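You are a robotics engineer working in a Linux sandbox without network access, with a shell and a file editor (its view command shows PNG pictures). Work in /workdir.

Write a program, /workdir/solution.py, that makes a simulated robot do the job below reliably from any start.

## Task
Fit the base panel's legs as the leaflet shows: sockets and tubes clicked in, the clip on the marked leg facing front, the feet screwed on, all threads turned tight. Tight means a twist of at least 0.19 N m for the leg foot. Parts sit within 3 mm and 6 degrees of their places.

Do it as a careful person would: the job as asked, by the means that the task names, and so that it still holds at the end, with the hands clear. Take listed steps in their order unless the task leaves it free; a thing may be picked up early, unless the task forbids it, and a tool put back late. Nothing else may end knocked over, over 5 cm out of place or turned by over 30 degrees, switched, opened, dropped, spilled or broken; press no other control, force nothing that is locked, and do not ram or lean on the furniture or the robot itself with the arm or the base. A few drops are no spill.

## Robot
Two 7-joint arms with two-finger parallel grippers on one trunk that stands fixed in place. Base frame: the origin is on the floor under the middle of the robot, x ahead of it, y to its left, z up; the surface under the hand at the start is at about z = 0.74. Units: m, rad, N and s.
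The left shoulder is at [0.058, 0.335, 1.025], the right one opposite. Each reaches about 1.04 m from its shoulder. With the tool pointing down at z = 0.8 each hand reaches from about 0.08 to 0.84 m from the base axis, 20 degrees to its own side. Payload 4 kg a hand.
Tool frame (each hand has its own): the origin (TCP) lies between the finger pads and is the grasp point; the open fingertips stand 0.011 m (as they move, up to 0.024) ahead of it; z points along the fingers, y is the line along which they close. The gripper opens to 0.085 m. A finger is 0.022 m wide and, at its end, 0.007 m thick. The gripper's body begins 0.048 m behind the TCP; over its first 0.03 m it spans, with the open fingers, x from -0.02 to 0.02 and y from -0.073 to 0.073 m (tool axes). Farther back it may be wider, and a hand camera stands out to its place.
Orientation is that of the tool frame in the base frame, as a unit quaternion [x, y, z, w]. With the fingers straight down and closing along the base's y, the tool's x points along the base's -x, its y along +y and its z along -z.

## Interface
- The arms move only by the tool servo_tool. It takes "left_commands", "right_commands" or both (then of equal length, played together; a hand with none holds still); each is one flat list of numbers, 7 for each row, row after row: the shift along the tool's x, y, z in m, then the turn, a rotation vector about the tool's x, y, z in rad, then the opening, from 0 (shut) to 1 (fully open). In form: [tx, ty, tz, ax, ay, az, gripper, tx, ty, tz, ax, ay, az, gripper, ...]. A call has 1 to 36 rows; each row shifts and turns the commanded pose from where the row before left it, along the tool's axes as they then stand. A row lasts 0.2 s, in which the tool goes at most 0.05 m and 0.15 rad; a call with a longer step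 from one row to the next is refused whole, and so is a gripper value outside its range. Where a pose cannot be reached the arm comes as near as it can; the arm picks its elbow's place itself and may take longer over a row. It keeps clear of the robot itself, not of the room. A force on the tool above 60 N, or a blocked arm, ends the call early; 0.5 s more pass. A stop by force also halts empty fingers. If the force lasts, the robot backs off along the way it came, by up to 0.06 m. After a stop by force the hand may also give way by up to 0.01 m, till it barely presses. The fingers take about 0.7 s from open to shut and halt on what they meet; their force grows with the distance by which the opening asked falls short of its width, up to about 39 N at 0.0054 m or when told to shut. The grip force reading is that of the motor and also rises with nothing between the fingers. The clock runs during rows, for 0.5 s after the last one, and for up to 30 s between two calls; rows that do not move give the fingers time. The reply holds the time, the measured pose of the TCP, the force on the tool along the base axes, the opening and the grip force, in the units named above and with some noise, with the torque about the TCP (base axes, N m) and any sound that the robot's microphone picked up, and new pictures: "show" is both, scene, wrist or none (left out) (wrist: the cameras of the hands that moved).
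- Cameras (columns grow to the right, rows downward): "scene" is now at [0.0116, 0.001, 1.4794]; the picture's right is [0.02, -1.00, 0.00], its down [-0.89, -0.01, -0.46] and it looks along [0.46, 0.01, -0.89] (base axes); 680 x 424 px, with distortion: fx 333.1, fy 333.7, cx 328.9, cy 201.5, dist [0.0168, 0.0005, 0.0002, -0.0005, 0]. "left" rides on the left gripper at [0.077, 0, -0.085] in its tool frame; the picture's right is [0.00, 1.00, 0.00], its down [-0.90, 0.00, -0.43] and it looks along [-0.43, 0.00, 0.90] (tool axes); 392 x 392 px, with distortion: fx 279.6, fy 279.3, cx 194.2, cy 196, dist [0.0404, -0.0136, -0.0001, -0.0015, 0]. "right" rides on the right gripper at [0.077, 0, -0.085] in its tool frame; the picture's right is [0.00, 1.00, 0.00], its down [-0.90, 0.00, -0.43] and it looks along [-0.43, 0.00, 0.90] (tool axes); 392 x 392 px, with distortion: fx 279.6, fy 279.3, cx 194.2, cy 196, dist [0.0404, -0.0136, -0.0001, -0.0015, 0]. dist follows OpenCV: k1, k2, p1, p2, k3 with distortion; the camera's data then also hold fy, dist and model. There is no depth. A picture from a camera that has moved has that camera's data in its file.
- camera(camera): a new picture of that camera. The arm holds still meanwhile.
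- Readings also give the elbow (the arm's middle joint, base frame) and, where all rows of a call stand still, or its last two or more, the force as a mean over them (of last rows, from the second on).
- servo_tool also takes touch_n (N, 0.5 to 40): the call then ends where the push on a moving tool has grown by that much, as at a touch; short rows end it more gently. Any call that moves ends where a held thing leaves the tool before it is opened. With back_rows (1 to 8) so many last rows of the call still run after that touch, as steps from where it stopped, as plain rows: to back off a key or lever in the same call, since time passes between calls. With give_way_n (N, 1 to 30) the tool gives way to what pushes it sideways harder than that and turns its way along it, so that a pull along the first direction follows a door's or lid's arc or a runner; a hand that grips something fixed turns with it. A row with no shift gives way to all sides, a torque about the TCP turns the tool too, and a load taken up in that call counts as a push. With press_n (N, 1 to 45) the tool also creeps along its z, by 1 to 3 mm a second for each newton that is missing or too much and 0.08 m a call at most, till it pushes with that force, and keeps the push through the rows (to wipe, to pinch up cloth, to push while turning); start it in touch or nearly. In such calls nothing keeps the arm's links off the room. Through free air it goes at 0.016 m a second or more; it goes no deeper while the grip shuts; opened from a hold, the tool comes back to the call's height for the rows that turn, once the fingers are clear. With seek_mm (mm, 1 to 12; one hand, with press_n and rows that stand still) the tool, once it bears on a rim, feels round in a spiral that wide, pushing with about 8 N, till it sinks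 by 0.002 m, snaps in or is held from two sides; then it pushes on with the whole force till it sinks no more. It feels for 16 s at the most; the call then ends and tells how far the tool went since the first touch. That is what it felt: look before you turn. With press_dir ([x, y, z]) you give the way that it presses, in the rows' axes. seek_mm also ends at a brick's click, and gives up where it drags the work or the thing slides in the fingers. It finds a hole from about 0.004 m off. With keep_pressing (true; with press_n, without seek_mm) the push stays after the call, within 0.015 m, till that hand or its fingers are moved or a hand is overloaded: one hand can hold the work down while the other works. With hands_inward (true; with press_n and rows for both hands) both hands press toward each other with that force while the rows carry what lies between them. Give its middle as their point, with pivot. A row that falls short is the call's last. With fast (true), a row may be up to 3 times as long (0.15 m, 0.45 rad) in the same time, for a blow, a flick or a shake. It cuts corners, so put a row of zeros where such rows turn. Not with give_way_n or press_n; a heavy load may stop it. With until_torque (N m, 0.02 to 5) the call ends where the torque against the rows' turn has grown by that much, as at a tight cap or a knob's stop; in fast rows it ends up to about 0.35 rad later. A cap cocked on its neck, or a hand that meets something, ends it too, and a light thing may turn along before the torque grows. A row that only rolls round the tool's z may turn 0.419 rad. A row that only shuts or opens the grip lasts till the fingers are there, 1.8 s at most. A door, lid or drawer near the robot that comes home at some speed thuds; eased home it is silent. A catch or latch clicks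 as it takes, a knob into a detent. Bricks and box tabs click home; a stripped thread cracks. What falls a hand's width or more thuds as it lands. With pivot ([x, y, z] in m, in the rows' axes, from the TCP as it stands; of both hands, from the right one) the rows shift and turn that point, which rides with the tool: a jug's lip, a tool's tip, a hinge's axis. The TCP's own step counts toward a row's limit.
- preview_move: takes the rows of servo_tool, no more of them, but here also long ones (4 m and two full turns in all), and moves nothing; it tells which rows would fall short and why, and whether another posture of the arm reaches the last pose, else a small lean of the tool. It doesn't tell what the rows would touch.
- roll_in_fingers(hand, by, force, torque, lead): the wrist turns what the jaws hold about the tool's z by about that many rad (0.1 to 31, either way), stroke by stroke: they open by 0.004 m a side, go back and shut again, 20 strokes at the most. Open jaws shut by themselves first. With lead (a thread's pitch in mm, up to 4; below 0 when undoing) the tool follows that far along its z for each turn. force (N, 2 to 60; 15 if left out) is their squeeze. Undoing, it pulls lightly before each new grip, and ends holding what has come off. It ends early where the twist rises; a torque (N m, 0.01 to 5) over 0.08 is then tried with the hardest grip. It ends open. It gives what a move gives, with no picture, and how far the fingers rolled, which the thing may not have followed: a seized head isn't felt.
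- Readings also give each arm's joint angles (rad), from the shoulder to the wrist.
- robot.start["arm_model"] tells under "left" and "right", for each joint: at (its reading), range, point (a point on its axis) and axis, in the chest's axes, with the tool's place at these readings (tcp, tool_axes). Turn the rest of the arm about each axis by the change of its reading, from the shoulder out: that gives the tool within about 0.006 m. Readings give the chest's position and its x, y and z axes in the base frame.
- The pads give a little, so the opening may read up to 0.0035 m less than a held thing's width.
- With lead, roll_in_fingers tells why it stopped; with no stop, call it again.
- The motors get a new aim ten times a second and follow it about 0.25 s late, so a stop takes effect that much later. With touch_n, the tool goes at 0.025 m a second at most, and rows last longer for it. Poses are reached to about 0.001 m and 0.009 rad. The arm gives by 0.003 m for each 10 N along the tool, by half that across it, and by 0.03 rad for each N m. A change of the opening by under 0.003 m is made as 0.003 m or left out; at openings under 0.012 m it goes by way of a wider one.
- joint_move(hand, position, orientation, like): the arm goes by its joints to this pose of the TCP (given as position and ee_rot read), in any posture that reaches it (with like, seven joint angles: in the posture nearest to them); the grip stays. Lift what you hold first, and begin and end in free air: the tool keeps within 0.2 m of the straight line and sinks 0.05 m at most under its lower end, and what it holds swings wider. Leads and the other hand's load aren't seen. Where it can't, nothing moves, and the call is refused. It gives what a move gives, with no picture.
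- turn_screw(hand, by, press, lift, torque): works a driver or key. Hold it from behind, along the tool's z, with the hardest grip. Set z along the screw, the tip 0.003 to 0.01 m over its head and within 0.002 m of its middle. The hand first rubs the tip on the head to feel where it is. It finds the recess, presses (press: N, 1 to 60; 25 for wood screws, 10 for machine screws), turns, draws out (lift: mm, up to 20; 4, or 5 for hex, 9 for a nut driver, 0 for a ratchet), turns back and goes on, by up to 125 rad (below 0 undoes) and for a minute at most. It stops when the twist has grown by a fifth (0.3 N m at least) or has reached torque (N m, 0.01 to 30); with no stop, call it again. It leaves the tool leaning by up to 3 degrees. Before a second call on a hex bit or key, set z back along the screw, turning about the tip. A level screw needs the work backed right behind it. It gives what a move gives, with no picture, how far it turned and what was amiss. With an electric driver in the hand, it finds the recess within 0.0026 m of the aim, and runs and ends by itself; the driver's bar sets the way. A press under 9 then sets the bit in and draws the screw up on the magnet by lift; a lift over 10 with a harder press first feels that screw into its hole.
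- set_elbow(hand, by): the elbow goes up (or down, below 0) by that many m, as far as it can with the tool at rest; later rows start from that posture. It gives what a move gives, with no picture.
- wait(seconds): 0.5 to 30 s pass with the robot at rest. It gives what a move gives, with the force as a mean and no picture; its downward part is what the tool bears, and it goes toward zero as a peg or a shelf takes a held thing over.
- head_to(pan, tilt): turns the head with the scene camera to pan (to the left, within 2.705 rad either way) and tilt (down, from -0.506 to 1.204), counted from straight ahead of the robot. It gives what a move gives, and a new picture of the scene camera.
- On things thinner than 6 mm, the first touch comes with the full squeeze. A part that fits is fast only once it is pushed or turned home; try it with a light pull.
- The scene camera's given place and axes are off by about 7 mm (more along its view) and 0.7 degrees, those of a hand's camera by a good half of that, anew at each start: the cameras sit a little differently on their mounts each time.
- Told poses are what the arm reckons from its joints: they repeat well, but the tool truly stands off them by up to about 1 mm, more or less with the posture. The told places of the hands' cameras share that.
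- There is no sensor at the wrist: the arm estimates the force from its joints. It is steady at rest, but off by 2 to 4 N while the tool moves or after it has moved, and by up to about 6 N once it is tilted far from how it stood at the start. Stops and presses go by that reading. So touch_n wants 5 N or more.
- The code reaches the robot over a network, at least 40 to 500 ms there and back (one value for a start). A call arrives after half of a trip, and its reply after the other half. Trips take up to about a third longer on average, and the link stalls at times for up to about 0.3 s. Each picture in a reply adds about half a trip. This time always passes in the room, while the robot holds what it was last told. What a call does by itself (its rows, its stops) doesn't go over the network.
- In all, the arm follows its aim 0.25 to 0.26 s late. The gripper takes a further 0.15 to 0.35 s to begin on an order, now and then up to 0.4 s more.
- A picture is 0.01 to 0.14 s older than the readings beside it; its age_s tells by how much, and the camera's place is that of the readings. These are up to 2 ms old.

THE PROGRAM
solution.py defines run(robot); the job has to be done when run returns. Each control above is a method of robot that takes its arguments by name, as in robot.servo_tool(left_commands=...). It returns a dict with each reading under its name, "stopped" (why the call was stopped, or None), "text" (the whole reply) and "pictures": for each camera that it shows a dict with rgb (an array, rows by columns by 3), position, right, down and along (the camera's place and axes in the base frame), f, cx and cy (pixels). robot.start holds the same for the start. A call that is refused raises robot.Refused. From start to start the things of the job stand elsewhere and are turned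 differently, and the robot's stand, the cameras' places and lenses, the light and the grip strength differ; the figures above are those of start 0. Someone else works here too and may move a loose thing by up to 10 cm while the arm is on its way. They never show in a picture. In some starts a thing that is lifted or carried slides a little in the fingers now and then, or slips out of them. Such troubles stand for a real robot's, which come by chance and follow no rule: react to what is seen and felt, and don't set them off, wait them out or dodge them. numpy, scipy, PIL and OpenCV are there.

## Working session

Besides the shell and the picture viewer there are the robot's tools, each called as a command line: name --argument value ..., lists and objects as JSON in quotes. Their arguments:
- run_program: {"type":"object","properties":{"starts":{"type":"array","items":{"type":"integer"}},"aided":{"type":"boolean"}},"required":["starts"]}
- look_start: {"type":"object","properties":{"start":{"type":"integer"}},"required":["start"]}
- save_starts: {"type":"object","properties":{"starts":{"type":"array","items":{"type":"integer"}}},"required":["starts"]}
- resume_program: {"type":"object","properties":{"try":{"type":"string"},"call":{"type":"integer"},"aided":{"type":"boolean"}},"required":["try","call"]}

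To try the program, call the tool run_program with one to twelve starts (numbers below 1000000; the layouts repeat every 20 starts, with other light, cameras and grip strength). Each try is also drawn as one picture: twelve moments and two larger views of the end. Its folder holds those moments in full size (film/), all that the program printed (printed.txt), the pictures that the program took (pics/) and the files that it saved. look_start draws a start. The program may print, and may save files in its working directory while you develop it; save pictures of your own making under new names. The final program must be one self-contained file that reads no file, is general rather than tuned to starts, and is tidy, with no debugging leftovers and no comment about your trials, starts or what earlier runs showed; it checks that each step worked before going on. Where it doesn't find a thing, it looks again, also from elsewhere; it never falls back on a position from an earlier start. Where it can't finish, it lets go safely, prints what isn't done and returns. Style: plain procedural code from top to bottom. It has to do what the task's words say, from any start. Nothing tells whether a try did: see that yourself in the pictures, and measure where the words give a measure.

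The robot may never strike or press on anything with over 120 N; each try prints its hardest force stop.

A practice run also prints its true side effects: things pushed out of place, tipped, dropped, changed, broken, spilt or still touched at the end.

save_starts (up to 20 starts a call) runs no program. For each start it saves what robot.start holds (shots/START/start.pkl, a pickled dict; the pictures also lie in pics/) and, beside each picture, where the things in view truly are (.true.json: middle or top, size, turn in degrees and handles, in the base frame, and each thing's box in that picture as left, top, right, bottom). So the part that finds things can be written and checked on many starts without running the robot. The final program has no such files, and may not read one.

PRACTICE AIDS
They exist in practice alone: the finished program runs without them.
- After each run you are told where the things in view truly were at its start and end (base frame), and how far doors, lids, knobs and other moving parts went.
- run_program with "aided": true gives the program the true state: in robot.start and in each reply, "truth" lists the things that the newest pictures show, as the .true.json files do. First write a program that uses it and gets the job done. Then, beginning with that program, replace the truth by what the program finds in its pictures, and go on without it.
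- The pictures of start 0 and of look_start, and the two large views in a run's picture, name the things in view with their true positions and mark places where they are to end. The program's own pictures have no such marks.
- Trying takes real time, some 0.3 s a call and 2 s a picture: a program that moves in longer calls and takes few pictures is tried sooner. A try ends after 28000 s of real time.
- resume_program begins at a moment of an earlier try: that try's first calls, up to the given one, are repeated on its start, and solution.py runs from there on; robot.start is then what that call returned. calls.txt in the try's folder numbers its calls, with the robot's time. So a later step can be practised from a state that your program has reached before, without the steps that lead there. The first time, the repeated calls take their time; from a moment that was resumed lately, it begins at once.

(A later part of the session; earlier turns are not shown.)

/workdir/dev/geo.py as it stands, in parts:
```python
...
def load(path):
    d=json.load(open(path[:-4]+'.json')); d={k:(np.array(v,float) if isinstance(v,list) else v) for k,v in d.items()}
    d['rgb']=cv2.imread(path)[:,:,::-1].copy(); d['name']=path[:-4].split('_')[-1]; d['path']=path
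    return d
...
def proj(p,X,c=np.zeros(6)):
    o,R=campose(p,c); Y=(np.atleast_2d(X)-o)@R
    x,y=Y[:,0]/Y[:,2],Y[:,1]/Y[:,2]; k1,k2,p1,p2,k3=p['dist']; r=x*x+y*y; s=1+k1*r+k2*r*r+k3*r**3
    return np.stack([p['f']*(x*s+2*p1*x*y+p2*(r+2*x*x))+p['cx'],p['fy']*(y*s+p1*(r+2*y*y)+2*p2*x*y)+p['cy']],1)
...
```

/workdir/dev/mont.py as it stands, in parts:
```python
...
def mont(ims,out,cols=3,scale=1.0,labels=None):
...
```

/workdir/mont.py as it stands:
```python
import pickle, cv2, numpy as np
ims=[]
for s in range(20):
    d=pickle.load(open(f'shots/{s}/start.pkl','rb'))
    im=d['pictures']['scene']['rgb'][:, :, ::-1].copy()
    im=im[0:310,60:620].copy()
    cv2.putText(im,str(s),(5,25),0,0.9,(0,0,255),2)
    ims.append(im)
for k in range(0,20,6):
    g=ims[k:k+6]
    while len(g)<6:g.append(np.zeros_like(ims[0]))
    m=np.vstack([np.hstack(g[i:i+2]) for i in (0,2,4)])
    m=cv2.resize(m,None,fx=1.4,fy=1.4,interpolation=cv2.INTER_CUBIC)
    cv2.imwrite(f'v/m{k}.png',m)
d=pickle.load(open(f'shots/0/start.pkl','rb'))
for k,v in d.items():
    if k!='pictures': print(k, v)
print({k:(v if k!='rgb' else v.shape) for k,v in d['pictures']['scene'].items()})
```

```bash
cd /workdir; cat dev/geo.py; echo -----; cat dev/cal0.py; echo -----; cat dev/mont.py; echo ----; cat tr.py
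```

```text
import numpy as np, cv2, json, glob
from scipy.spatial.transform import Rotation as Rot
from scipy.optimize import least_squares
np.set_printoptions(precision=4, suppress=True, linewidth=150)
def load(path):
    d=json.load(open(path[:-4]+'.json')); d={k:(np.array(v,float) if isinstance(v,list) else v) for k,v in d.items()}
    d['rgb']=cv2.imread(path)[:,:,::-1].copy(); d['name']=path[:-4].split('_')[-1]; d['path']=path
    return d
def campose(p,c=np.zeros(6)):
    R=np.stack([p['right'],p['down'],p['along']],1); u,_,v=np.linalg.svd(R); R=u@v
    return p['position']+R@c[:3], R@Rot.from_rotvec(c[3:]).as_matrix()
def proj(p,X,c=np.zeros(6)):
    o,R=campose(p,c); Y=(np.atleast_2d(X)-o)@R
    x,y=Y[:,0]/Y[:,2],Y[:,1]/Y[:,2]; k1,k2,p1,p2,k3=p['dist']; r=x*x+y*y; s=1+k1*r+k2*r*r+k3*r**3
    return np.stack([p['f']*(x*s+2*p1*x*y+p2*(r+2*x*x))+p['cx'],p['fy']*(y*s+p1*(r+2*y*y)+2*p2*x*y)+p['cy']],1)
def rays(p,uv,c=np.zeros(6)):
    K=np.array([[p['f'],0,p['cx']],[0,p['fy'],p['cy']],[0,0,1]])
    n=cv2.undistortPoints(np.array(uv,float).reshape(-1,1,2),K,p['dist']).reshape(-1,2)
    o,R=campose(p,c); return o,np.c_[n,np.ones(len(n))]@R.T
def onz(p,uv,z,c=np.zeros(6)):
    o,d=rays(p,uv,c); return o+d*((z-o[2])/d[:,2])[:,None]
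-----
import sys; sys.path.insert(0,'dev')
from geo import *
from scipy.ndimage import map_coordinates
def panel(q,H):
    c,s=np.cos(q[3]),np.sin(q[3]); return np.c_[H@np.array([[c,s],[-s,c]])+q[:2],np.full(len(H),q[2])]
H0=np.array([[sx*(0.137+d),sy*0.09] for sx in(-1,1) for sy in (-1,1) for d in (-0.016,0.016)])
q0=np.array([0.384,0.072,0.758,np.radians(-86)])
obs=[]
for f in sorted(glob.glob('runs/004_start0/pics/0*t.png')):
    n=int(f.split('/')[-1][:3])
    if n==0 or 25<n<40 or n>50: continue
    p=load(f); g=p['rgb'].astype(np.float32).mean(2)
    bg=cv2.morphologyEx(g,cv2.MORPH_CLOSE,np.ones((25,25)))
    m=(g<0.62*bg).astype(np.uint8)
    k,lab,st,ce=cv2.connectedComponentsWithStats(m)
    for i in range(1,k):
        if not 12<st[i,4]<400: continue
        X=onz(p,ce[i],0.758)[0]; d=np.linalg.norm(panel(q0,H0)-X,axis=1); j=d.argmin()
        if d[j]>0.014: continue
        a=np.linspace(0,2*np.pi,32,endpoint=False); dirs=np.c_[np.cos(a),np.sin(a)]
        rr=np.arange(1,np.sqrt(st[i,4]/np.pi)*1.5+3,0.1)
        P=ce[i]+dirs[:,None]*rr[None,:,None]
        v=map_coordinates(g,[P[...,1],P[...,0]],order=3); gr=np.gradient(v,axis=1)
        e=ce[i]+dirs*rr[gr.argmax(1)][:,None]
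        W=onz(p,e,0.758)[:,:2]
        s=least_squares(lambda t:np.linalg.norm(W-t[:2],axis=1)-t[2],[*X[:2],0.005],loss='soft_l1',f_scale=0.0002)
        if not 0.004<s.x[2]<0.006: continue
        obs.append((p,j,proj(p,[*s.x[:2],0.758])[0],s.x[2]))
print(len(obs),np.median([o[3] for o in obs]))
def res(x,full=False):
    H=np.array([[sx*(x[16]+d),(x[17] if sy<0 else x[18])] for sx in(-1,1) for sy in (-1,1) for d in (-x[19],x[19])])
    W=panel(x[:4],H)
    r=[proj(p,W[j],x[4:10] if p['name']=='left' else x[10:16])[0]-uv for p,j,uv,_ in obs]
    if full: return r
    return np.r_[np.ravel(r)/0.5,(x[2]-0.758)/0.0005,(x[17]+x[18])/1e-4,x[4:7]/0.004,x[10:13]/0.004,x[7:10]/0.007,x[13:16]/0.007]
s=least_squares(res,np.r_[q0,np.zeros(12),0.137,-0.09,0.09,0.016])
print(s.x[:3],np.degrees(s.x[3]),s.x[4:10],s.x[10:16],s.x[16:])
print(np.sqrt(np.diag(np.linalg.inv(s.jac.T@s.jac)))*1000)
for o,r in zip(obs,res(s.x,True)): print(o[0]['path'][-13:],o[1],r.round(2),end=' | ')
np.save('dev/cal0.npy',s.x)
-----
import sys, cv2, numpy as np, glob, os
def mont(ims,out,cols=3,scale=1.0,labels=None):
    h=max(i.shape[0] for i in ims); w=max(i.shape[1] for i in ims)
    t=[]
    for k,i in enumerate(ims):
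        c=np.zeros((h,w,3),np.uint8); c[:i.shape[0],:i.shape[1]]=i if i.ndim==3 else i[...,None]
        c=cv2.resize(c,None,fx=scale,fy=scale,interpolation=cv2.INTER_CUBIC if scale>1 else cv2.INTER_AREA)
        if labels: cv2.putText(c,labels[k],(3,14),0,0.5,(0,0,255),1)
        t.append(c)
    while len(t)%cols:t.append(np.zeros_like(t[0]))
    cv2.imwrite(out,np.vstack([np.hstack(t[i:i+cols]) for i in range(0,len(t),cols)]))
if __name__=='__main__':
    out,cols,scale,rot=sys.argv[1],int(sys.argv[2]),float(sys.argv[3]),int(sys.argv[4])
    fs=sys.argv[5:]
    ims=[cv2.imread(f) for f in fs]
    if rot: ims=[i[::-1,::-1].copy() for i in ims]
    mont(ims,out,cols,scale,[os.path.basename(f)[:-4] for f in fs])
----
import json,glob,pickle
for s in range(20):
    th={}
    for c in ('scene','left','right'):
        for t in json.load(open(f'shots/{s}/pics/000_{c}.true.json'))['things']:
            th[(t['name'],tuple(t['centre']))]=t
    d=pickle.load(open(f'shots/{s}/start.pkl','rb'))
    print('==',s,'head',d['head pan, tilt'],'chest',d['chest position'], 'L',d['left_position'][2],'R',d['right_position'][2])
    o={}
    for k in sorted(th):
        t=th[k]
        o.setdefault(t['name'],[]).append(f"({t['centre'][0]:.2f},{t['centre'][1]:.2f},{t['centre'][2]:.3f} y{t['yaw']:.0f} t{t['tilt']})")
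    for n,v in o.items():
        if n=='leg socket': v=v[:1]+[str(len(v))]
        print('  ',n.split()[-1],' '.join(v), [t['size'] for t in th.values() if t['name']==n][0] if n in('unit base panel',) else '')
```

```bash
cd /workdir; python3 tr.py | head -150; python3 - <<'E'
import pickle,cv2,sys
sys.path.insert(0,'dev')
from mont import mont
ims=[]
for s in range(6):
    L=pickle.load(open(f'runs/010_start{s}/log.pkl','rb'))
    ims.append(L[0]['pic']['rgb'][:,:,::-1].copy())
mont(ims,'v/scenes_a.png',2,1.2)
E
```

```text
== 0 head [0.016, 1.091] chest [0.0001, 0.0001, 1.0248] L 0.9835 R 1.0196
   board (0.34,-0.22,0.752 y-90 t0) 
   leaflet (0.68,0.06,0.873 y-96 t0) 
   clip (0.53,0.51,0.751 y-115 t0) 
   foot (0.24,-0.33,0.764 y-104 t0) (0.30,-0.18,0.767 y-90 t0) (0.37,-0.38,0.764 y-56 t0) (0.39,-0.26,0.767 y-90 t0) 
   socket (0.27,0.39,0.761 y-115 t0) 4 
   tube (0.48,-0.35,0.756 y102 t90) (0.49,-0.20,0.756 y-145 t90) (0.50,0.41,0.756 y176 t90) (0.55,0.35,0.790 y-97 t0) 
   panel (0.38,0.07,0.749 y-86 t0) [0.364, 0.28, 0.018]
== 1 head [-0.026, 1.023] chest [0.0, -0.0, 1.0247] L 0.9928 R 1.0132
   board (0.40,-0.22,0.752 y-90 t0) 
   clip (0.52,0.35,0.751 y90 t0) 
   foot (0.28,-0.22,0.759 y88 t67) (0.31,-0.38,0.764 y12 t0) (0.46,-0.35,0.764 y-31 t0) (0.68,-0.28,0.764 y-77 t0) 
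   socket (0.32,0.44,0.761 y-81 t0) 4 
   tube (0.56,-0.22,0.790 y-100 t0) (0.60,-0.30,0.756 y31 t90) (0.62,0.31,0.790 y-117 t0) (0.64,0.38,0.756 y-15 t90) 
   board (0.37,0.40,0.746 y-81 t0) 
   panel (0.46,0.07,0.749 y-86 t0) [0.364, 0.28, 0.018]
== 2 head [0.044, 1.052] chest [-0.0001, 0.0, 1.0249] L 0.9921 R 1.0719
   leaflet (0.71,0.05,0.873 y-88 t0) 
   clip (0.56,0.45,0.751 y-58 t0) 
   foot (0.26,-0.22,0.767 y-91 t0) (0.30,-0.43,0.764 y-88 t0) (0.35,-0.22,0.767 y-91 t0) (0.50,-0.38,0.764 y-85 t0) 
   socket (0.27,0.37,0.761 y-73 t0) 4 
   tube (0.46,0.33,0.756 y89 t90) (0.50,-0.25,0.790 y-78 t0) (0.58,0.29,0.790 y-81 t0) (0.62,-0.26,0.756 y-10 t90) 
   board (0.33,0.34,0.746 y-73 t0) 
   panel (0.43,0.04,0.749 y-93 t0) [0.364, 0.28, 0.018]
== 3 head [-0.316, 1.084] chest [0.0, 0.0, 1.0248] L 1.017 R 1.0768
   leaflet (0.71,0.03,0.873 y-105 t0) 
   clip (0.58,0.33,0.751 y-89 t0) 
   foot (0.39,-0.55,0.764 y145 t0) (0.39,-0.41,0.767 y-90 t0) (0.39,-0.33,0.767 y-90 t0) (0.49,-0.44,0.764 y80 t0) 
   socket (0.28,0.26,0.761 y-71 t0) 4 
   tube (0.48,0.18,0.790 y-75 t0) (0.49,0.25,0.790 y-82 t0) (0.56,-0.34,0.756 y-2 t90) (0.59,-0.26,0.790 y-123 t0) 
   board (0.33,0.24,0.746 y-71 t0) 
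   panel (0.36,-0.09,0.749 y-87 t0) [0.364, 0.28, 0.018]
== 4 head [-0.284, 1.028] chest [0.0001, -0.0001, 1.0248] L 1.0737 R 1.0122
   board (0.33,-0.45,0.752 y-95 t0) 
   leaflet (0.69,-0.14,0.873 y-101 t0) 
   clip (0.51,0.24,0.751 y-113 t0) 
   foot (0.24,-0.38,0.764 y8 t0) (0.27,-0.56,0.759 y87 t66) (0.37,-0.50,0.767 y-95 t0) (0.65,-0.45,0.764 y-128 t0) 
   socket (0.29,0.19,0.761 y-91 t0) 4 
   tube (0.48,-0.36,0.756 y-23 t90) (0.49,0.13,0.756 y-137 t90) (0.54,-0.55,0.756 y-155 t90) (0.57,0.16,0.790 y-98 t0) 
   panel (0.39,-0.12,0.749 y-88 t0) [0.364, 0.28, 0.018]
== 5 head [-0.04, 0.997] chest [0.0002, 0.0001, 1.0247] L 1.0475 R 1.0662
   board (0.36,-0.27,0.752 y-91 t0) 
   leaflet (0.78,0.14,0.873 y-92 t0) 
   clip (0.55,0.45,0.751 y-69 t0) 
   foot (0.30,-0.39,0.764 y128 t0) (0.40,-0.23,0.767 y-91 t0) (0.43,-0.37,0.764 y104 t0) (0.61,-0.31,0.764 y-123 t0) 
   socket (0.33,0.32,0.761 y-108 t0) 4 
   tube (0.54,-0.38,0.756 y167 t90) (0.58,0.35,0.790 y-66 t0) (0.60,-0.21,0.756 y-26 t90) (0.60,0.27,0.790 y-73 t0) 
   panel (0.45,0.04,0.749 y-86 t0) [0.364, 0.28, 0.018]
== 6 head [-0.051, 1.016] chest [0.0001, -0.0001, 1.0248] L 1.0467 R 0.9849
   board (0.39,-0.25,0.752 y-86 t0) 
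   clip (0.57,0.46,0.751 y-65 t0) 
   foot (0.29,-0.30,0.764 y-95 t0) (0.37,-0.41,0.764 y50 t0) (0.47,-0.38,0.764 y-175 t0) (0.66,-0.23,0.764 y-39 t0) 
   socket (0.30,0.29,0.761 y-92 t0) 4 
   tube (0.47,0.27,0.790 y-98 t0) (0.52,-0.18,0.790 y-78 t0) (0.53,-0.31,0.756 y173 t90) (0.55,0.30,0.790 y-105 t0) 
   board (0.34,0.34,0.746 y-92 t0) 
   panel (0.47,0.04,0.749 y-86 t0) [0.364, 0.28, 0.018]
== 7 head [-0.03, 1.007] chest [0.0, -0.0, 1.0247] L 1.0846 R 0.9947
   board (0.38,-0.25,0.752 y-90 t0) 
   leaflet (0.78,-0.02,0.873 y-101 t0) 
   clip (0.57,0.46,0.751 y-48 t0) 
   foot (0.32,-0.36,0.759 y-11 t67) (0.46,-0.42,0.764 y57 t0) (0.49,-0.20,0.759 y-95 t67) (0.55,-0.30,0.764 y-44 t0) 
   socket (0.32,0.39,0.761 y-76 t0) 4 
   tube (0.60,-0.20,0.790 y-73 t0) (0.61,0.30,0.790 y-59 t0) (0.62,0.37,0.790 y-99 t0) (0.69,-0.35,0.756 y-12 t90) 
   panel (0.49,0.04,0.749 y-88 t0) [0.364, 0.28, 0.018]
== 8 head [0.063, 0.972] chest [0.0, -0.0001, 1.0249] L 0.984 R 0.9868
   board (0.45,-0.27,0.752 y-90 t0) 
   clip (0.70,0.39,0.751 y-73 t0) 
   foot (0.40,-0.31,0.767 y-90 t0) (0.46,-0.16,0.764 y93 t0) (0.51,-0.44,0.764 y144 t0) (0.61,-0.38,0.764 y-6 t0) 
   socket (0.33,0.40,0.761 y-87 t0) 4 
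   tube (0.60,-0.29,0.790 y-101 t0) (0.61,0.30,0.756 y78 t90) (0.63,-0.21,0.756 y-157 t90) (0.67,0.28,0.790 y-74 t0) 
   board (0.38,0.35,0.746 y-87 t0) 
   panel (0.50,0.06,0.749 y177 t0) [0.364, 0.28, 0.018]
== 9 head [0.012, 1.045] chest [-0.0, -0.0001, 1.0247] L 1.0741 R 0.989
   board (0.33,-0.27,0.752 y-90 t0) 
   leaflet (0.73,0.07,0.873 y-87 t0) 
   clip (0.36,0.46,0.751 y-117 t0) 
   foot (0.37,-0.23,0.767 y-90 t0) (0.38,-0.43,0.764 y110 t0) (0.50,-0.40,0.764 y116 t0) (0.66,-0.26,0.764 y-29 t0) 
   socket (0.25,0.29,0.761 y-97 t0) 4 
   tube (0.47,0.36,0.756 y-10 t90) (0.48,-0.22,0.790 y-124 t0) (0.51,0.28,0.756 y-161 t90) (0.52,-0.28,0.790 y-105 t0) 
   panel (0.36,0.03,0.749 y-95 t0) [0.364, 0.28, 0.018]
== 10 head [0.182, 1.141] chest [0.0, -0.0001, 1.0248] L 1.0377 R 1.0555
   board (0.34,-0.27,0.752 y-90 t0) 
   clip (0.49,0.46,0.751 y-66 t0) 
   foot (0.25,-0.30,0.764 y14 t0) (0.25,-0.39,0.764 y175 t0) (0.46,-0.28,0.759 y-58 t66) (0.50,-0.39,0.764 y155 t0) 
   socket (0.27,0.29,0.761 y-90 t0) 4 
   tube (0.49,-0.21,0.757 y122 t90) (0.49,0.27,0.756 y106 t90) (0.51,0.36,0.756 y167 t90) (0.59,-0.38,0.756 y111 t90) 
   board (0.32,0.34,0.746 y-90 t0) 
   panel (0.39,0.02,0.749 y-91 t0) [0.364, 0.28, 0.018]
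== 11 head [-0.152, 1.044] chest [-0.0, -0.0001, 1.0249] L 0.9986 R 1.0722
   board (0.33,-0.31,0.752 y-90 t0) 
   clip (0.50,0.40,0.751 y-89 t0) 
   foot (0.23,-0.32,0.764 y-88 t0) (0.35,-0.44,0.764 y0 t0) (0.47,-0.45,0.764 y-28 t0) (0.66,-0.31,0.764 y-163 t0) 
   socket (0.28,0.33,0.761 y-83 t0) 4 
   tube (0.45,0.26,0.790 y-94 t0) (0.48,-0.32,0.756 y19 t90) (0.50,-0.23,0.756 y-3 t90) (0.52,0.25,0.790 y-74 t0) 
   board (0.33,0.29,0.746 y-83 t0) 
   panel (0.40,-0.01,0.749 y-86 t0) [0.364, 0.28, 0.018]
== 12 head [0.051, 1.079] chest [0.0002, 0.0001, 1.0249] L 1.0578 R 1.0884
   board (0.33,-0.20,0.752 y-90 t0) 
   clip (0.46,0.51,0.751 y-108 t0) 
   foot (0.29,-0.37,0.764 y144 t0) (0.37,-0.25,0.767 y-90 t0) (0.39,-0.39,0.764 y159 t0) (0.61,-0.20,0.764 y-48 t0) 
   socket (0.28,0.41,0.761 y-89 t0) 4 
   tube (0.47,-0.22,0.756 y101 t90) (0.48,0.41,0.756 y-147 t90) (0.49,0.33,0.756 y-12 t90) (0.53,-0.35,0.756 y145 t90) 
   board (0.32,0.36,0.746 y-89 t0) 
   panel (0.35,0.09,0.749 y-91 t0) [0.364, 0.28, 0.018]
== 13 head [-0.028, 1.042] chest [-0.0, 0.0002, 1.0249] L 1.0135 R 1.0388
   board (0.40,-0.27,0.752 y-90 t0) 
   leaflet (0.72,0.13,0.873 y-95 t0) 
   clip (0.59,0.45,0.751 y-111 t0) 
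   foot (0.30,-0.25,0.765 y111 t8) (0.35,-0.42,0.764 y-161 t0) (0.44,-0.23,0.767 y-90 t0) (0.45,-0.36,0.765 y47 t8) 
   socket (0.32,0.30,0.761 y-97 t0) 4 
   tube (0.51,0.26,0.790 y-92 t0) (0.52,0.32,0.756 y179 t90) (0.54,-0.31,0.790 y-86 t0) (0.58,-0.21,0.756 y154 t90) 
   panel (0.43,0.03,0.749 y-91 t0) [0.364, 0.28, 0.018]
== 14 head [-0.182, 1.038] chest [-0.0, -0.0001, 1.0247] L 0.9799 R 1.0682
   board (0.35,-0.40,0.752 y-82 t0) 
   clip (0.61,0.34,0.751 y42 t0) 
   foot (0.30,-0.52,0.759 y-144 t67) (0.30,-0.36,0.767 y-82 t0) (0.51,-0.39,0.764 y-111 t0) (0.52,-0.53,0.764 y158 t0) 
   socket (0.32,0.24,0.761 y-103 t0) 4 
   tube (0.50,-0.31,0.790 y-104 t0) (0.57,-0.31,0.790 y-99 t0) (0.58,0.20,0.790 y-80 t0) (0.64,0.16,0.756 y-95 t90) 
   board (0.37,0.27,0.746 y-103 t0) 
   panel (0.41,-0.08,0.749 y-93 t0) [0.364, 0.28, 0.018]
== 15 head [-0.182, 1.051] chest [-0.0001, 0.0001, 1.0249] L 1.0032 R 1.0707
   board (0.37,-0.33,0.752 y-70 t0) 
   clip (0.49,0.37,0.751 y-106 t0) 
   foot (0.31,-0.49,0.764 y-173 t0) (0.34,-0.38,0.767 y-70 t0) (0.39,-0.27,0.767 y-70 t0) (0.46,-0.52,0.764 y-34 t0) 
   socket (0.29,0.29,0.761 y-81 t0) 4 
   tube (0.54,0.20,0.756 y1 t90) (0.56,-0.22,0.756 y-147 t90) (0.57,-0.45,0.756 y151 t90) (0.64,0.20,0.790 y-67 t0) 
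   board (0.34,0.26,0.746 y-81 t0) 
   panel (0.45,-0.01,0.749 y0 t0) [0.364, 0.28, 0.018]
== 16 head [-0.122, 1.038] chest [0.0001, -0.0001, 1.0248] L 1.0766 R 1.0556
   board (0.32,-0.35,0.752 y-90 t0) 
   clip (0.57,0.39,0.751 y66 t0) 
   foot (0.28,-0.31,0.767 y-90 t0) (0.28,-0.39,0.767 y-90 t0) (0.53,-0.45,0.764 y170 t0) (0.63,-0.33,0.764 y17 t0) 
   socket (0.31,0.27,0.761 y-108 t0) 4 
   tube (0.52,-0.34,0.756 y-157 t90) (0.53,0.24,0.790 y-72 t0) (0.56,0.30,0.790 y-95 t0) (0.61,-0.26,0.790 y-98 t0) 
   board (0.36,0.30,0.746 y-108 t0) 
   panel (0.42,-0.01,0.749 y-95 t0) [0.364, 0.28, 0.018]
== 17 head [-0.054, 1.005] chest [0.0, -0.0001, 1.0244] L 1.019 R 1.0628
   board (0.38,-0.26,0.752 y-92 t0) 
   clip (0.60,0.40,0.751 y-53 t0) 
   foot (0.34,-0.22,0.767 y-92 t0) (0.37,-0.43,0.764 y106 t0) (0.53,-0.36,0.764 y60 t0) (0.70,-0.28,0.764 y148 t0) 
   socket (0.30,0.31,0.761 y-93 t0) 4 
   tube (0.53,-0.20,0.756 y149 t90) (0.53,-0.25,0.756 y133 t90) (0.57,0.30,0.790 y-68 t0) (0.63,0.29,0.790 y-71 t0) 
   board (0.35,0.35,0.746 y-93 t0) 
   panel (0.49,0.04,0.749 y-90 t0) [0.364, 0.28, 0.018]
== 18 head [-0.133, 1.052] chest [-0.0, 0.0002, 1.025] L 1.0884 R 1.0576
   board (0.37,-0.31,0.752 y-88 t0) 
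   clip (0.57,0.40,0.751 y-98 t0) 
   foot (0.32,-0.27,0.767 y-88 t0) (0.35,-0.48,0.764 y22 t0) (0.57,-0.44,0.764 y-41 t0) (0.73,-0.30,0.764 y-80 t0) 
   socket (0.35,0.25,0.761 y-94 t0) 4 
   tube (0.54,0.23,0.790 y-103 t0) (0.56,0.29,0.790 y-81 t0) (0.57,-0.32,0.756 y0 t90) (0.57,-0.24,0.756 y168 t90) 
```

View /workdir/v/scenes_a.png

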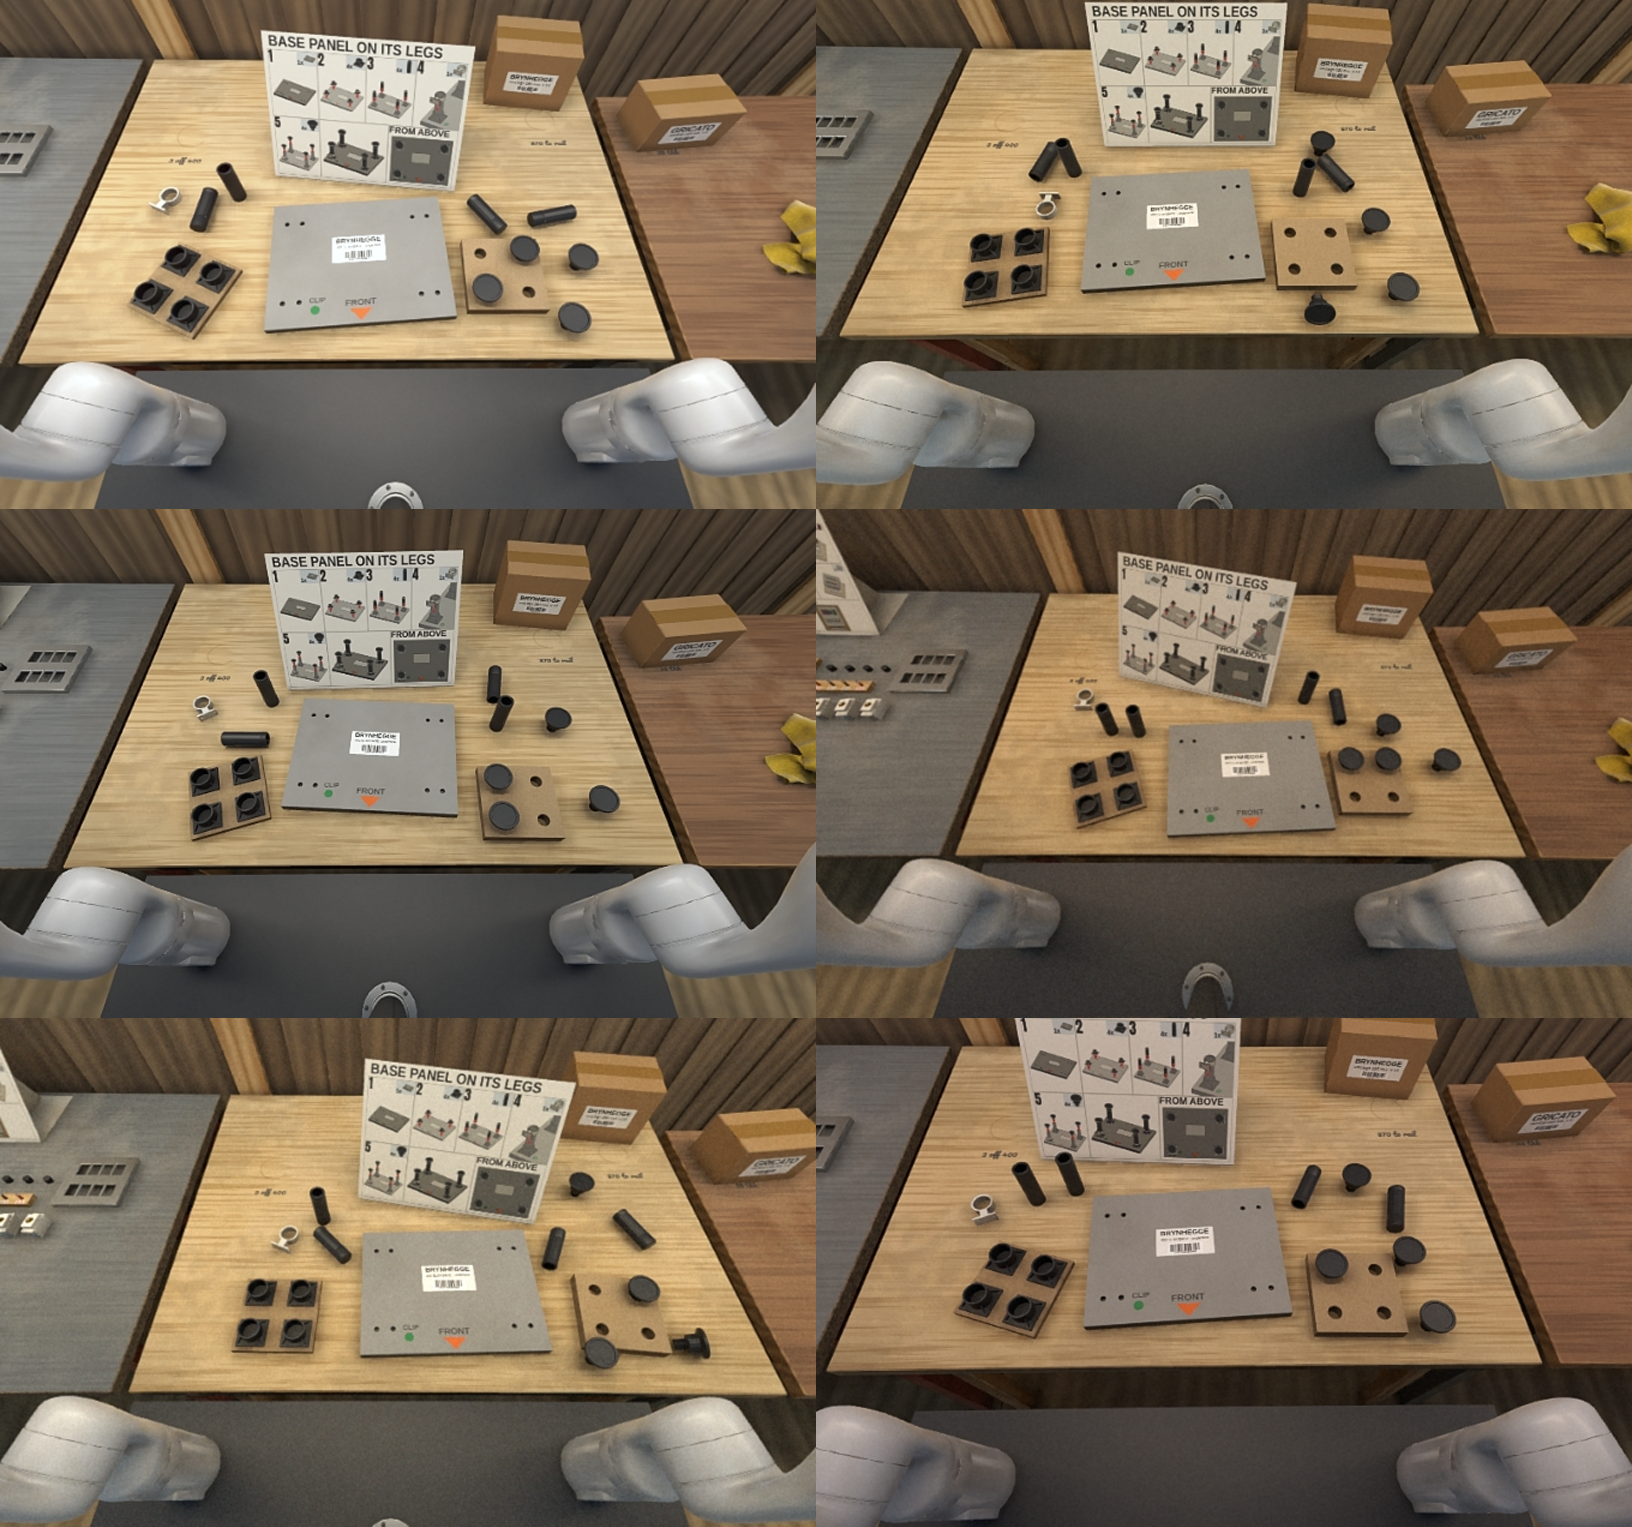

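```bash
cd /workdir; python3 - <<'E'
import pickle,cv2,sys
sys.path.insert(0,'dev')
from mont import mont
ims=[];lab=[]
for s in (4,):
    L=pickle.load(open(f'runs/010_start{s}/log.pkl','rb'))
    for e in L[1:]:
        ims.append(e['pic']['rgb'][:,:,::-1].copy()); lab.append(e['tag']+' '+e['cam'])
mont(ims,'v/w4.png',5,1.0,lab)
print(len(ims)); print(L[1]['truth'][:3]); print(L[1]['pic'].keys())
E
```

```text
20
[{'name': 'unit base panel', 'centre': [0.388, -0.119, 0.749], 'size': [0.364, 0.28, 0.018], 'yaw': -88.0, 'tilt': 0, 'foot_top_z': [0.74, 0.758]}, {'name': 'leg clip', 'centre': [0.513, 0.237, 0.751], 'size': [0.044, 0.061, 0.022], 'yaw': -113.0, 'tilt': 0, 'foot_top_z': [0.74, 0.762]}, {'name': 'leg socket', 'centre': [0.288, 0.271, 0.761], 'size': [0.056, 0.056, 0.038], 'yaw': -91.0, 'tilt': 0, 'foot_top_z': [0.742, 0.78]}]
dict_keys(['position', 'right', 'down', 'along', 'f', 'cx', 'cy', 'fy', 'dist', 'model', 'age_s', 'rgb'])
```

View /workdir/v/w4.png

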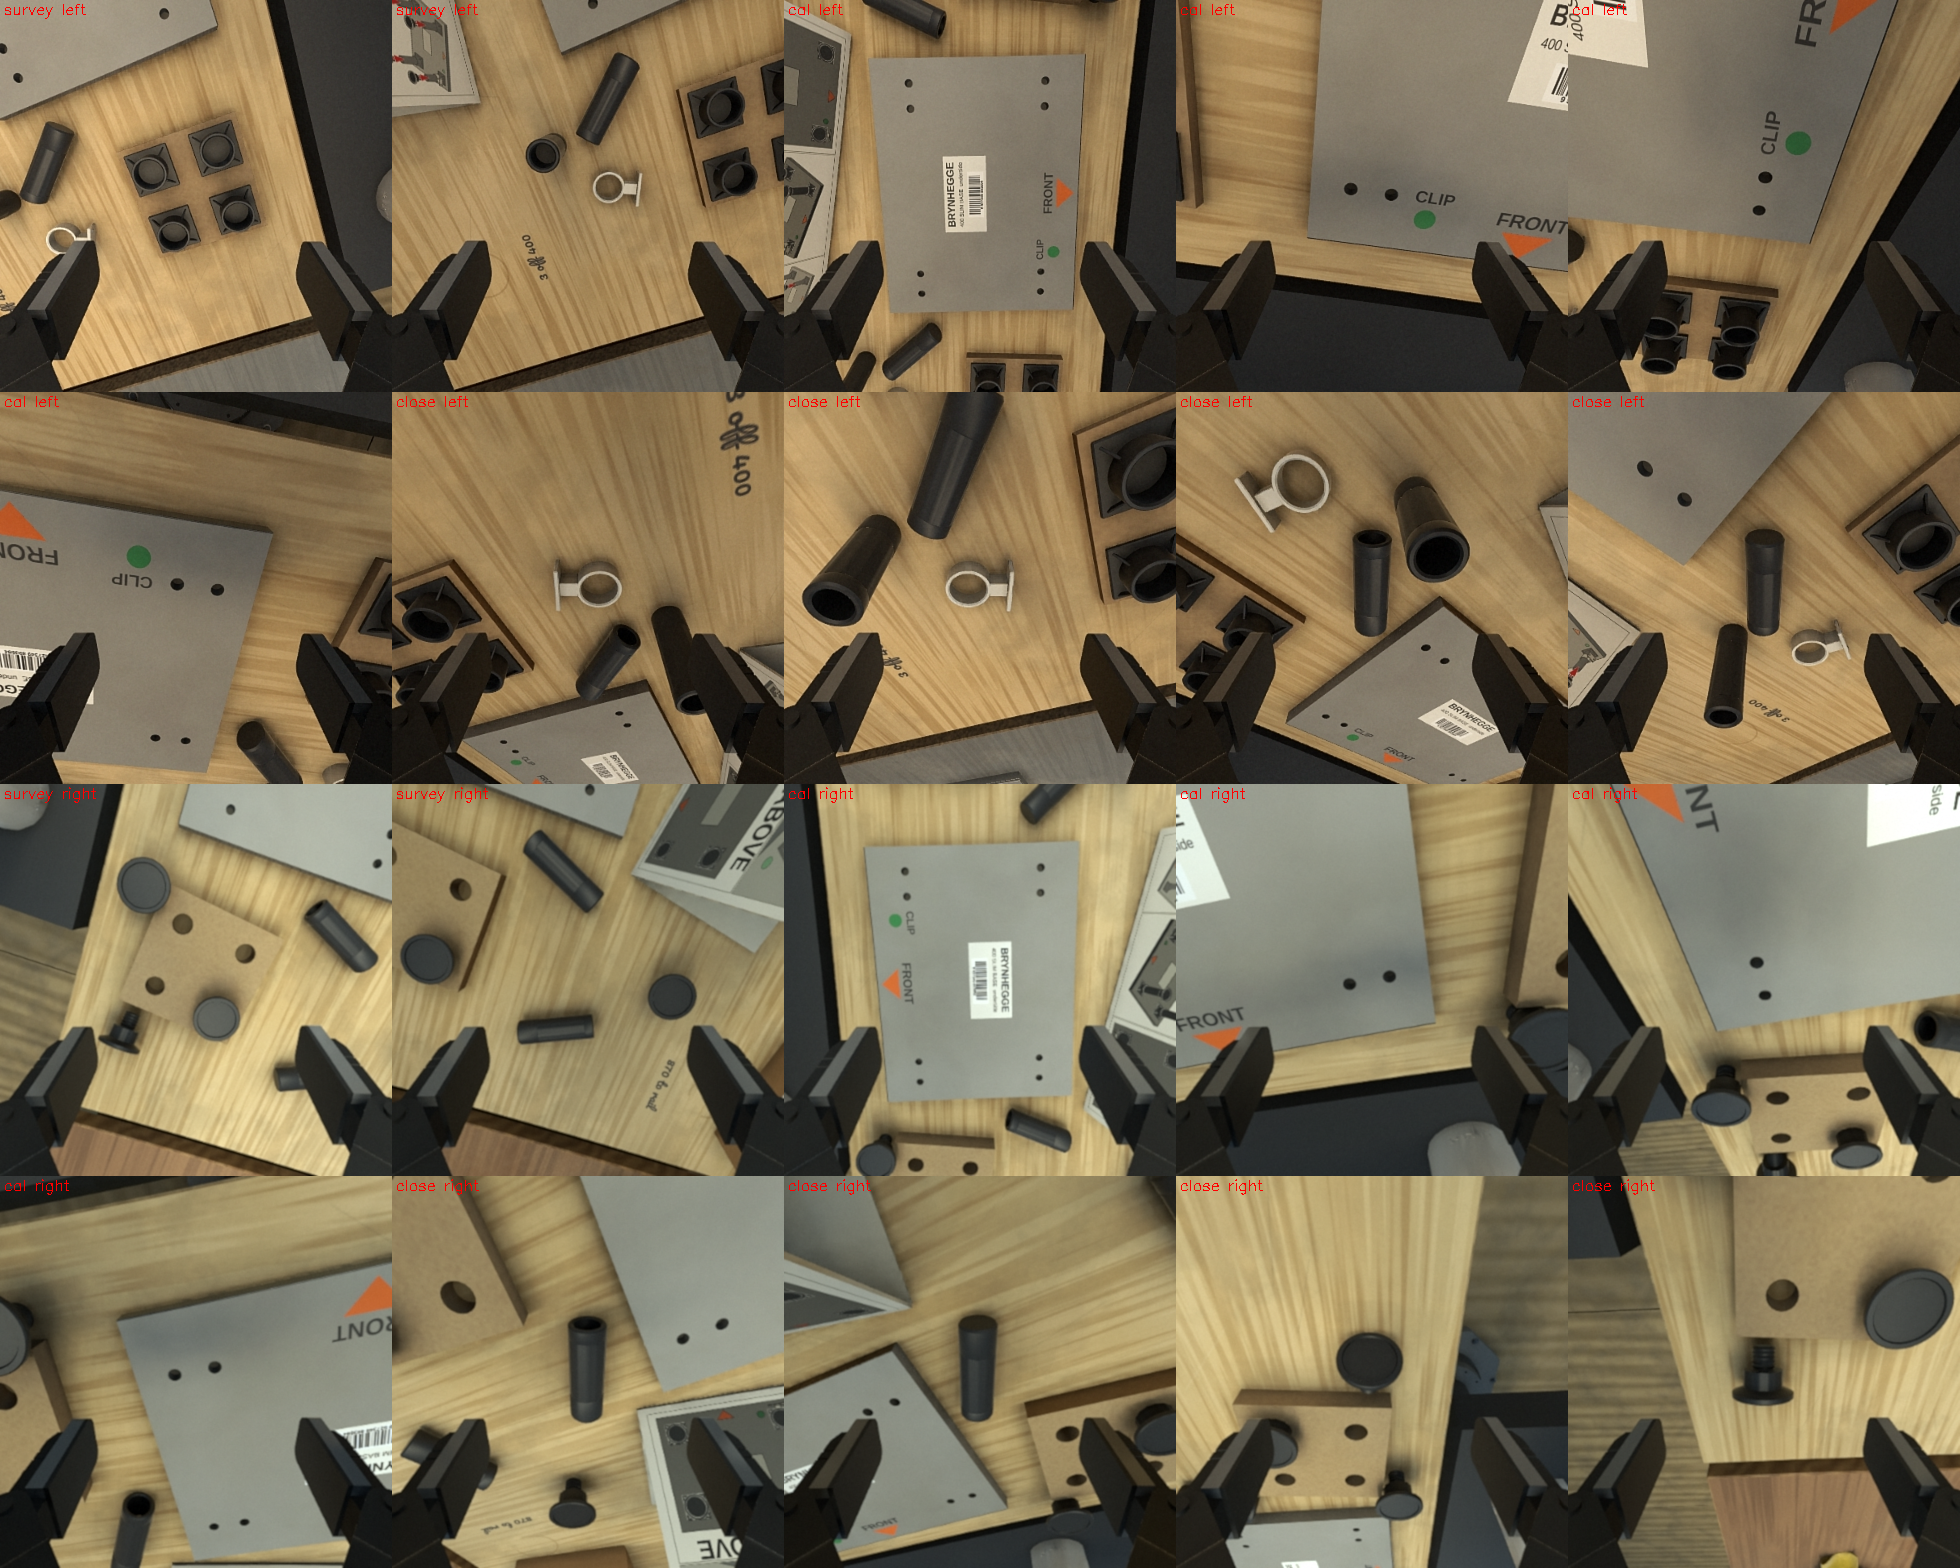

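```bash
cd /workdir; mkdir -p src; python3 - <<'E'
import pickle,numpy as np
d=pickle.load(open('shots/0/start.pkl','rb'))
for j in d['arm_model']['left']['joints'] if 'joints' in d['arm_model']['left'] else d['arm_model']['left'].items(): print(j)
E
grep -rh -i "preview\|fall short\|would" runs/00[2-8]*/printed.txt | head -8
python3 - <<'E'
import sys; sys.path.insert(0,'dev')
from geo import *
import pickle
from mont import mont
# ortho of panel using the old calibration of start 0
x=np.load('dev/cal0.npy'); print(x)
ims=[]
for s in (0,):
    L=pickle.load(open(f'runs/010_start{s}/log.pkl','rb'))
    for e in L:
        if e['tag']!='cal': continue
        p=dict(e['pic']); p['dist']=np.array(p['dist']); p['position']=np.array(p['position'])
        g=np.mgrid[-0.15:0.15:0.0005,-0.19:0.19:0.0005]
        c,sn=np.cos(x[3]),np.sin(x[3])
        X=np.stack([x[0]+c*g[1]+sn*g[0],x[1]+sn*g[1]-c*g[0],np.full(g[0].shape,x[2])],-1)
        uv=proj(p,X.reshape(-1,3),x[4:10] if e['cam']=='left' else x[10:16]).reshape(*g[0].shape,2).astype(np.float32)
        im=cv2.remap(p['rgb'],uv[...,0],uv[...,1],cv2.INTER_CUBIC)
        ims.append(im[:,:,::-1].copy())
        r,gr,b=[im[...,k].astype(float) for k in range(3)]
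        for name,m in (('tri',r>1.8*gr+10),('dot',gr>1.35*r+5),('label',(b>0.5*(np.percentile(b[250:350,320:440],80)+np.median(b[150:200,300:460])))&(abs(g[0])<0.07)&(abs(g[1])<0.07))):
            n,lab,st,ce=cv2.connectedComponentsWithStats(m.astype(np.uint8))
            if n>1:
                i=1+st[1:,4].argmax(); a=st[i]
                if a[4]>300: print(e['cam'],name,'x',(a[0]-.5)*.5-190,(a[0]+a[2]-.5)*.5-190,'y',150-(a[1]-.5)*.5,150-(a[1]+a[3]-.5)*.5,'c',(ce[i,0]*.5-190).round(2),(150-ce[i,1]*.5).round(2),'area',a[4]*.25)
mont(ims[:2]+ims[4:6],'v/po.png',2,0.8)
E
```

```text
('at', [-0.38903, 0.66357, -0.99903, 1.43309, 0.5599, 1.34547, 2.50612])
('range', [[-3.05433, 3.05433], [-2.19911, 2.19911], [-3.05433, 3.05433], [0.03491, 2.53073], [-3.05433, 3.05433], [-2.04204, 2.04204], [-3.05433, 3.05433]])
('point', [[0.06, 0.33, -0.1284], [0.058, 0.335, 0.0], [0.1754, 0.39, 0.1657], [0.2927, 0.4344, 0.3348], [0.4538, 0.309, 0.2918], [0.5368, 0.2476, 0.2683], [0.5369, 0.2473, 0.1008]])
('axis', [[0.0, 0.0, -1.0], [-0.3794, 0.9252, 0.0], [0.5699, 0.2337, 0.7878], [0.4076, 0.752, -0.518], [0.785, -0.5784, -0.222], [0.5932, 0.8051, -0.0002], [0.001, -0.001, -1.0]])
('slides', [False, False, False, False, False, False, False])
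('tcp', [0.537, 0.2472, -0.0412])
('tool_axes', [[-1.0, -0.0005, -0.001], [-0.0005, 1.0, -0.001], [0.001, -0.001, -1.0]])
[ 0.3832  0.0715  0.7578 -1.4994 -0.0009  0.0026 -0.0044 -0.0019  0.0055  0.0042  0.0015 -0.0004  0.0018  0.0015 -0.0019 -0.0006  0.135  -0.09
  0.09    0.016 ]
left tri x -18.25 18.25 y -111.25 -132.25 c -0.15 -118.66 area 425.0
left dot x -95.75 -80.25 y -100.75 -116.25 c -88.18 -108.65 area 187.75
left label x -55.75 55.25 y 49.75 -10.75 c 0.28 18.82 area 4840.25
left tri x -18.75 20.75 y -110.25 -132.25 c 0.97 -118.2 area 468.0
left dot x -95.75 -79.25 y -99.75 -116.25 c -87.44 -107.94 area 218.0
left label x -69.75 19.25 y 48.75 -69.75 c -35.87 -20.08 area 7359.5
left tri x -20.75 -5.75 y -109.75 -126.75 c -11.22 -115.76 area 120.5
left dot x -96.25 -79.75 y -99.25 -116.25 c -87.9 -107.72 area 220.25
left label x -69.75 -11.25 y 39.75 -69.75 c -43.83 -20.17 area 5410.0
left tri x -20.25 9.25 y -110.25 -132.75 c -2.95 -118.45 area 383.75
left dot x -96.25 -79.25 y -99.25 -116.25 c -87.91 -107.85 area 220.75
left label x -69.75 39.25 y 70.25 -69.75 c -21.28 -13.85 area 7929.5
right dot x -97.75 -81.75 y -102.25 -118.25 c -89.62 -110.38 area 202.5
right label x -57.25 54.75 y 49.25 -12.25 c -1.07 17.9 area 5058.5
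right tri x -17.75 9.75 y -110.75 -120.25 c -4.93 -114.53 area 144.75
right label x -18.75 69.75 y 59.25 -69.75 c 39.6 -22.17 area 6442.5
right tri x -3.75 19.25 y -110.75 -133.25 c 5.48 -119.55 area 246.25
right label x 10.75 69.75 y 44.25 -69.75 c 46.63 -19.83 area 5014.25
right tri x -10.75 19.75 y -112.25 -133.75 c 2.1 -120.04 area 390.75
right label x -17.75 69.75 y 70.25 -69.75 c 18.81 -19.39 area 7290.5
```

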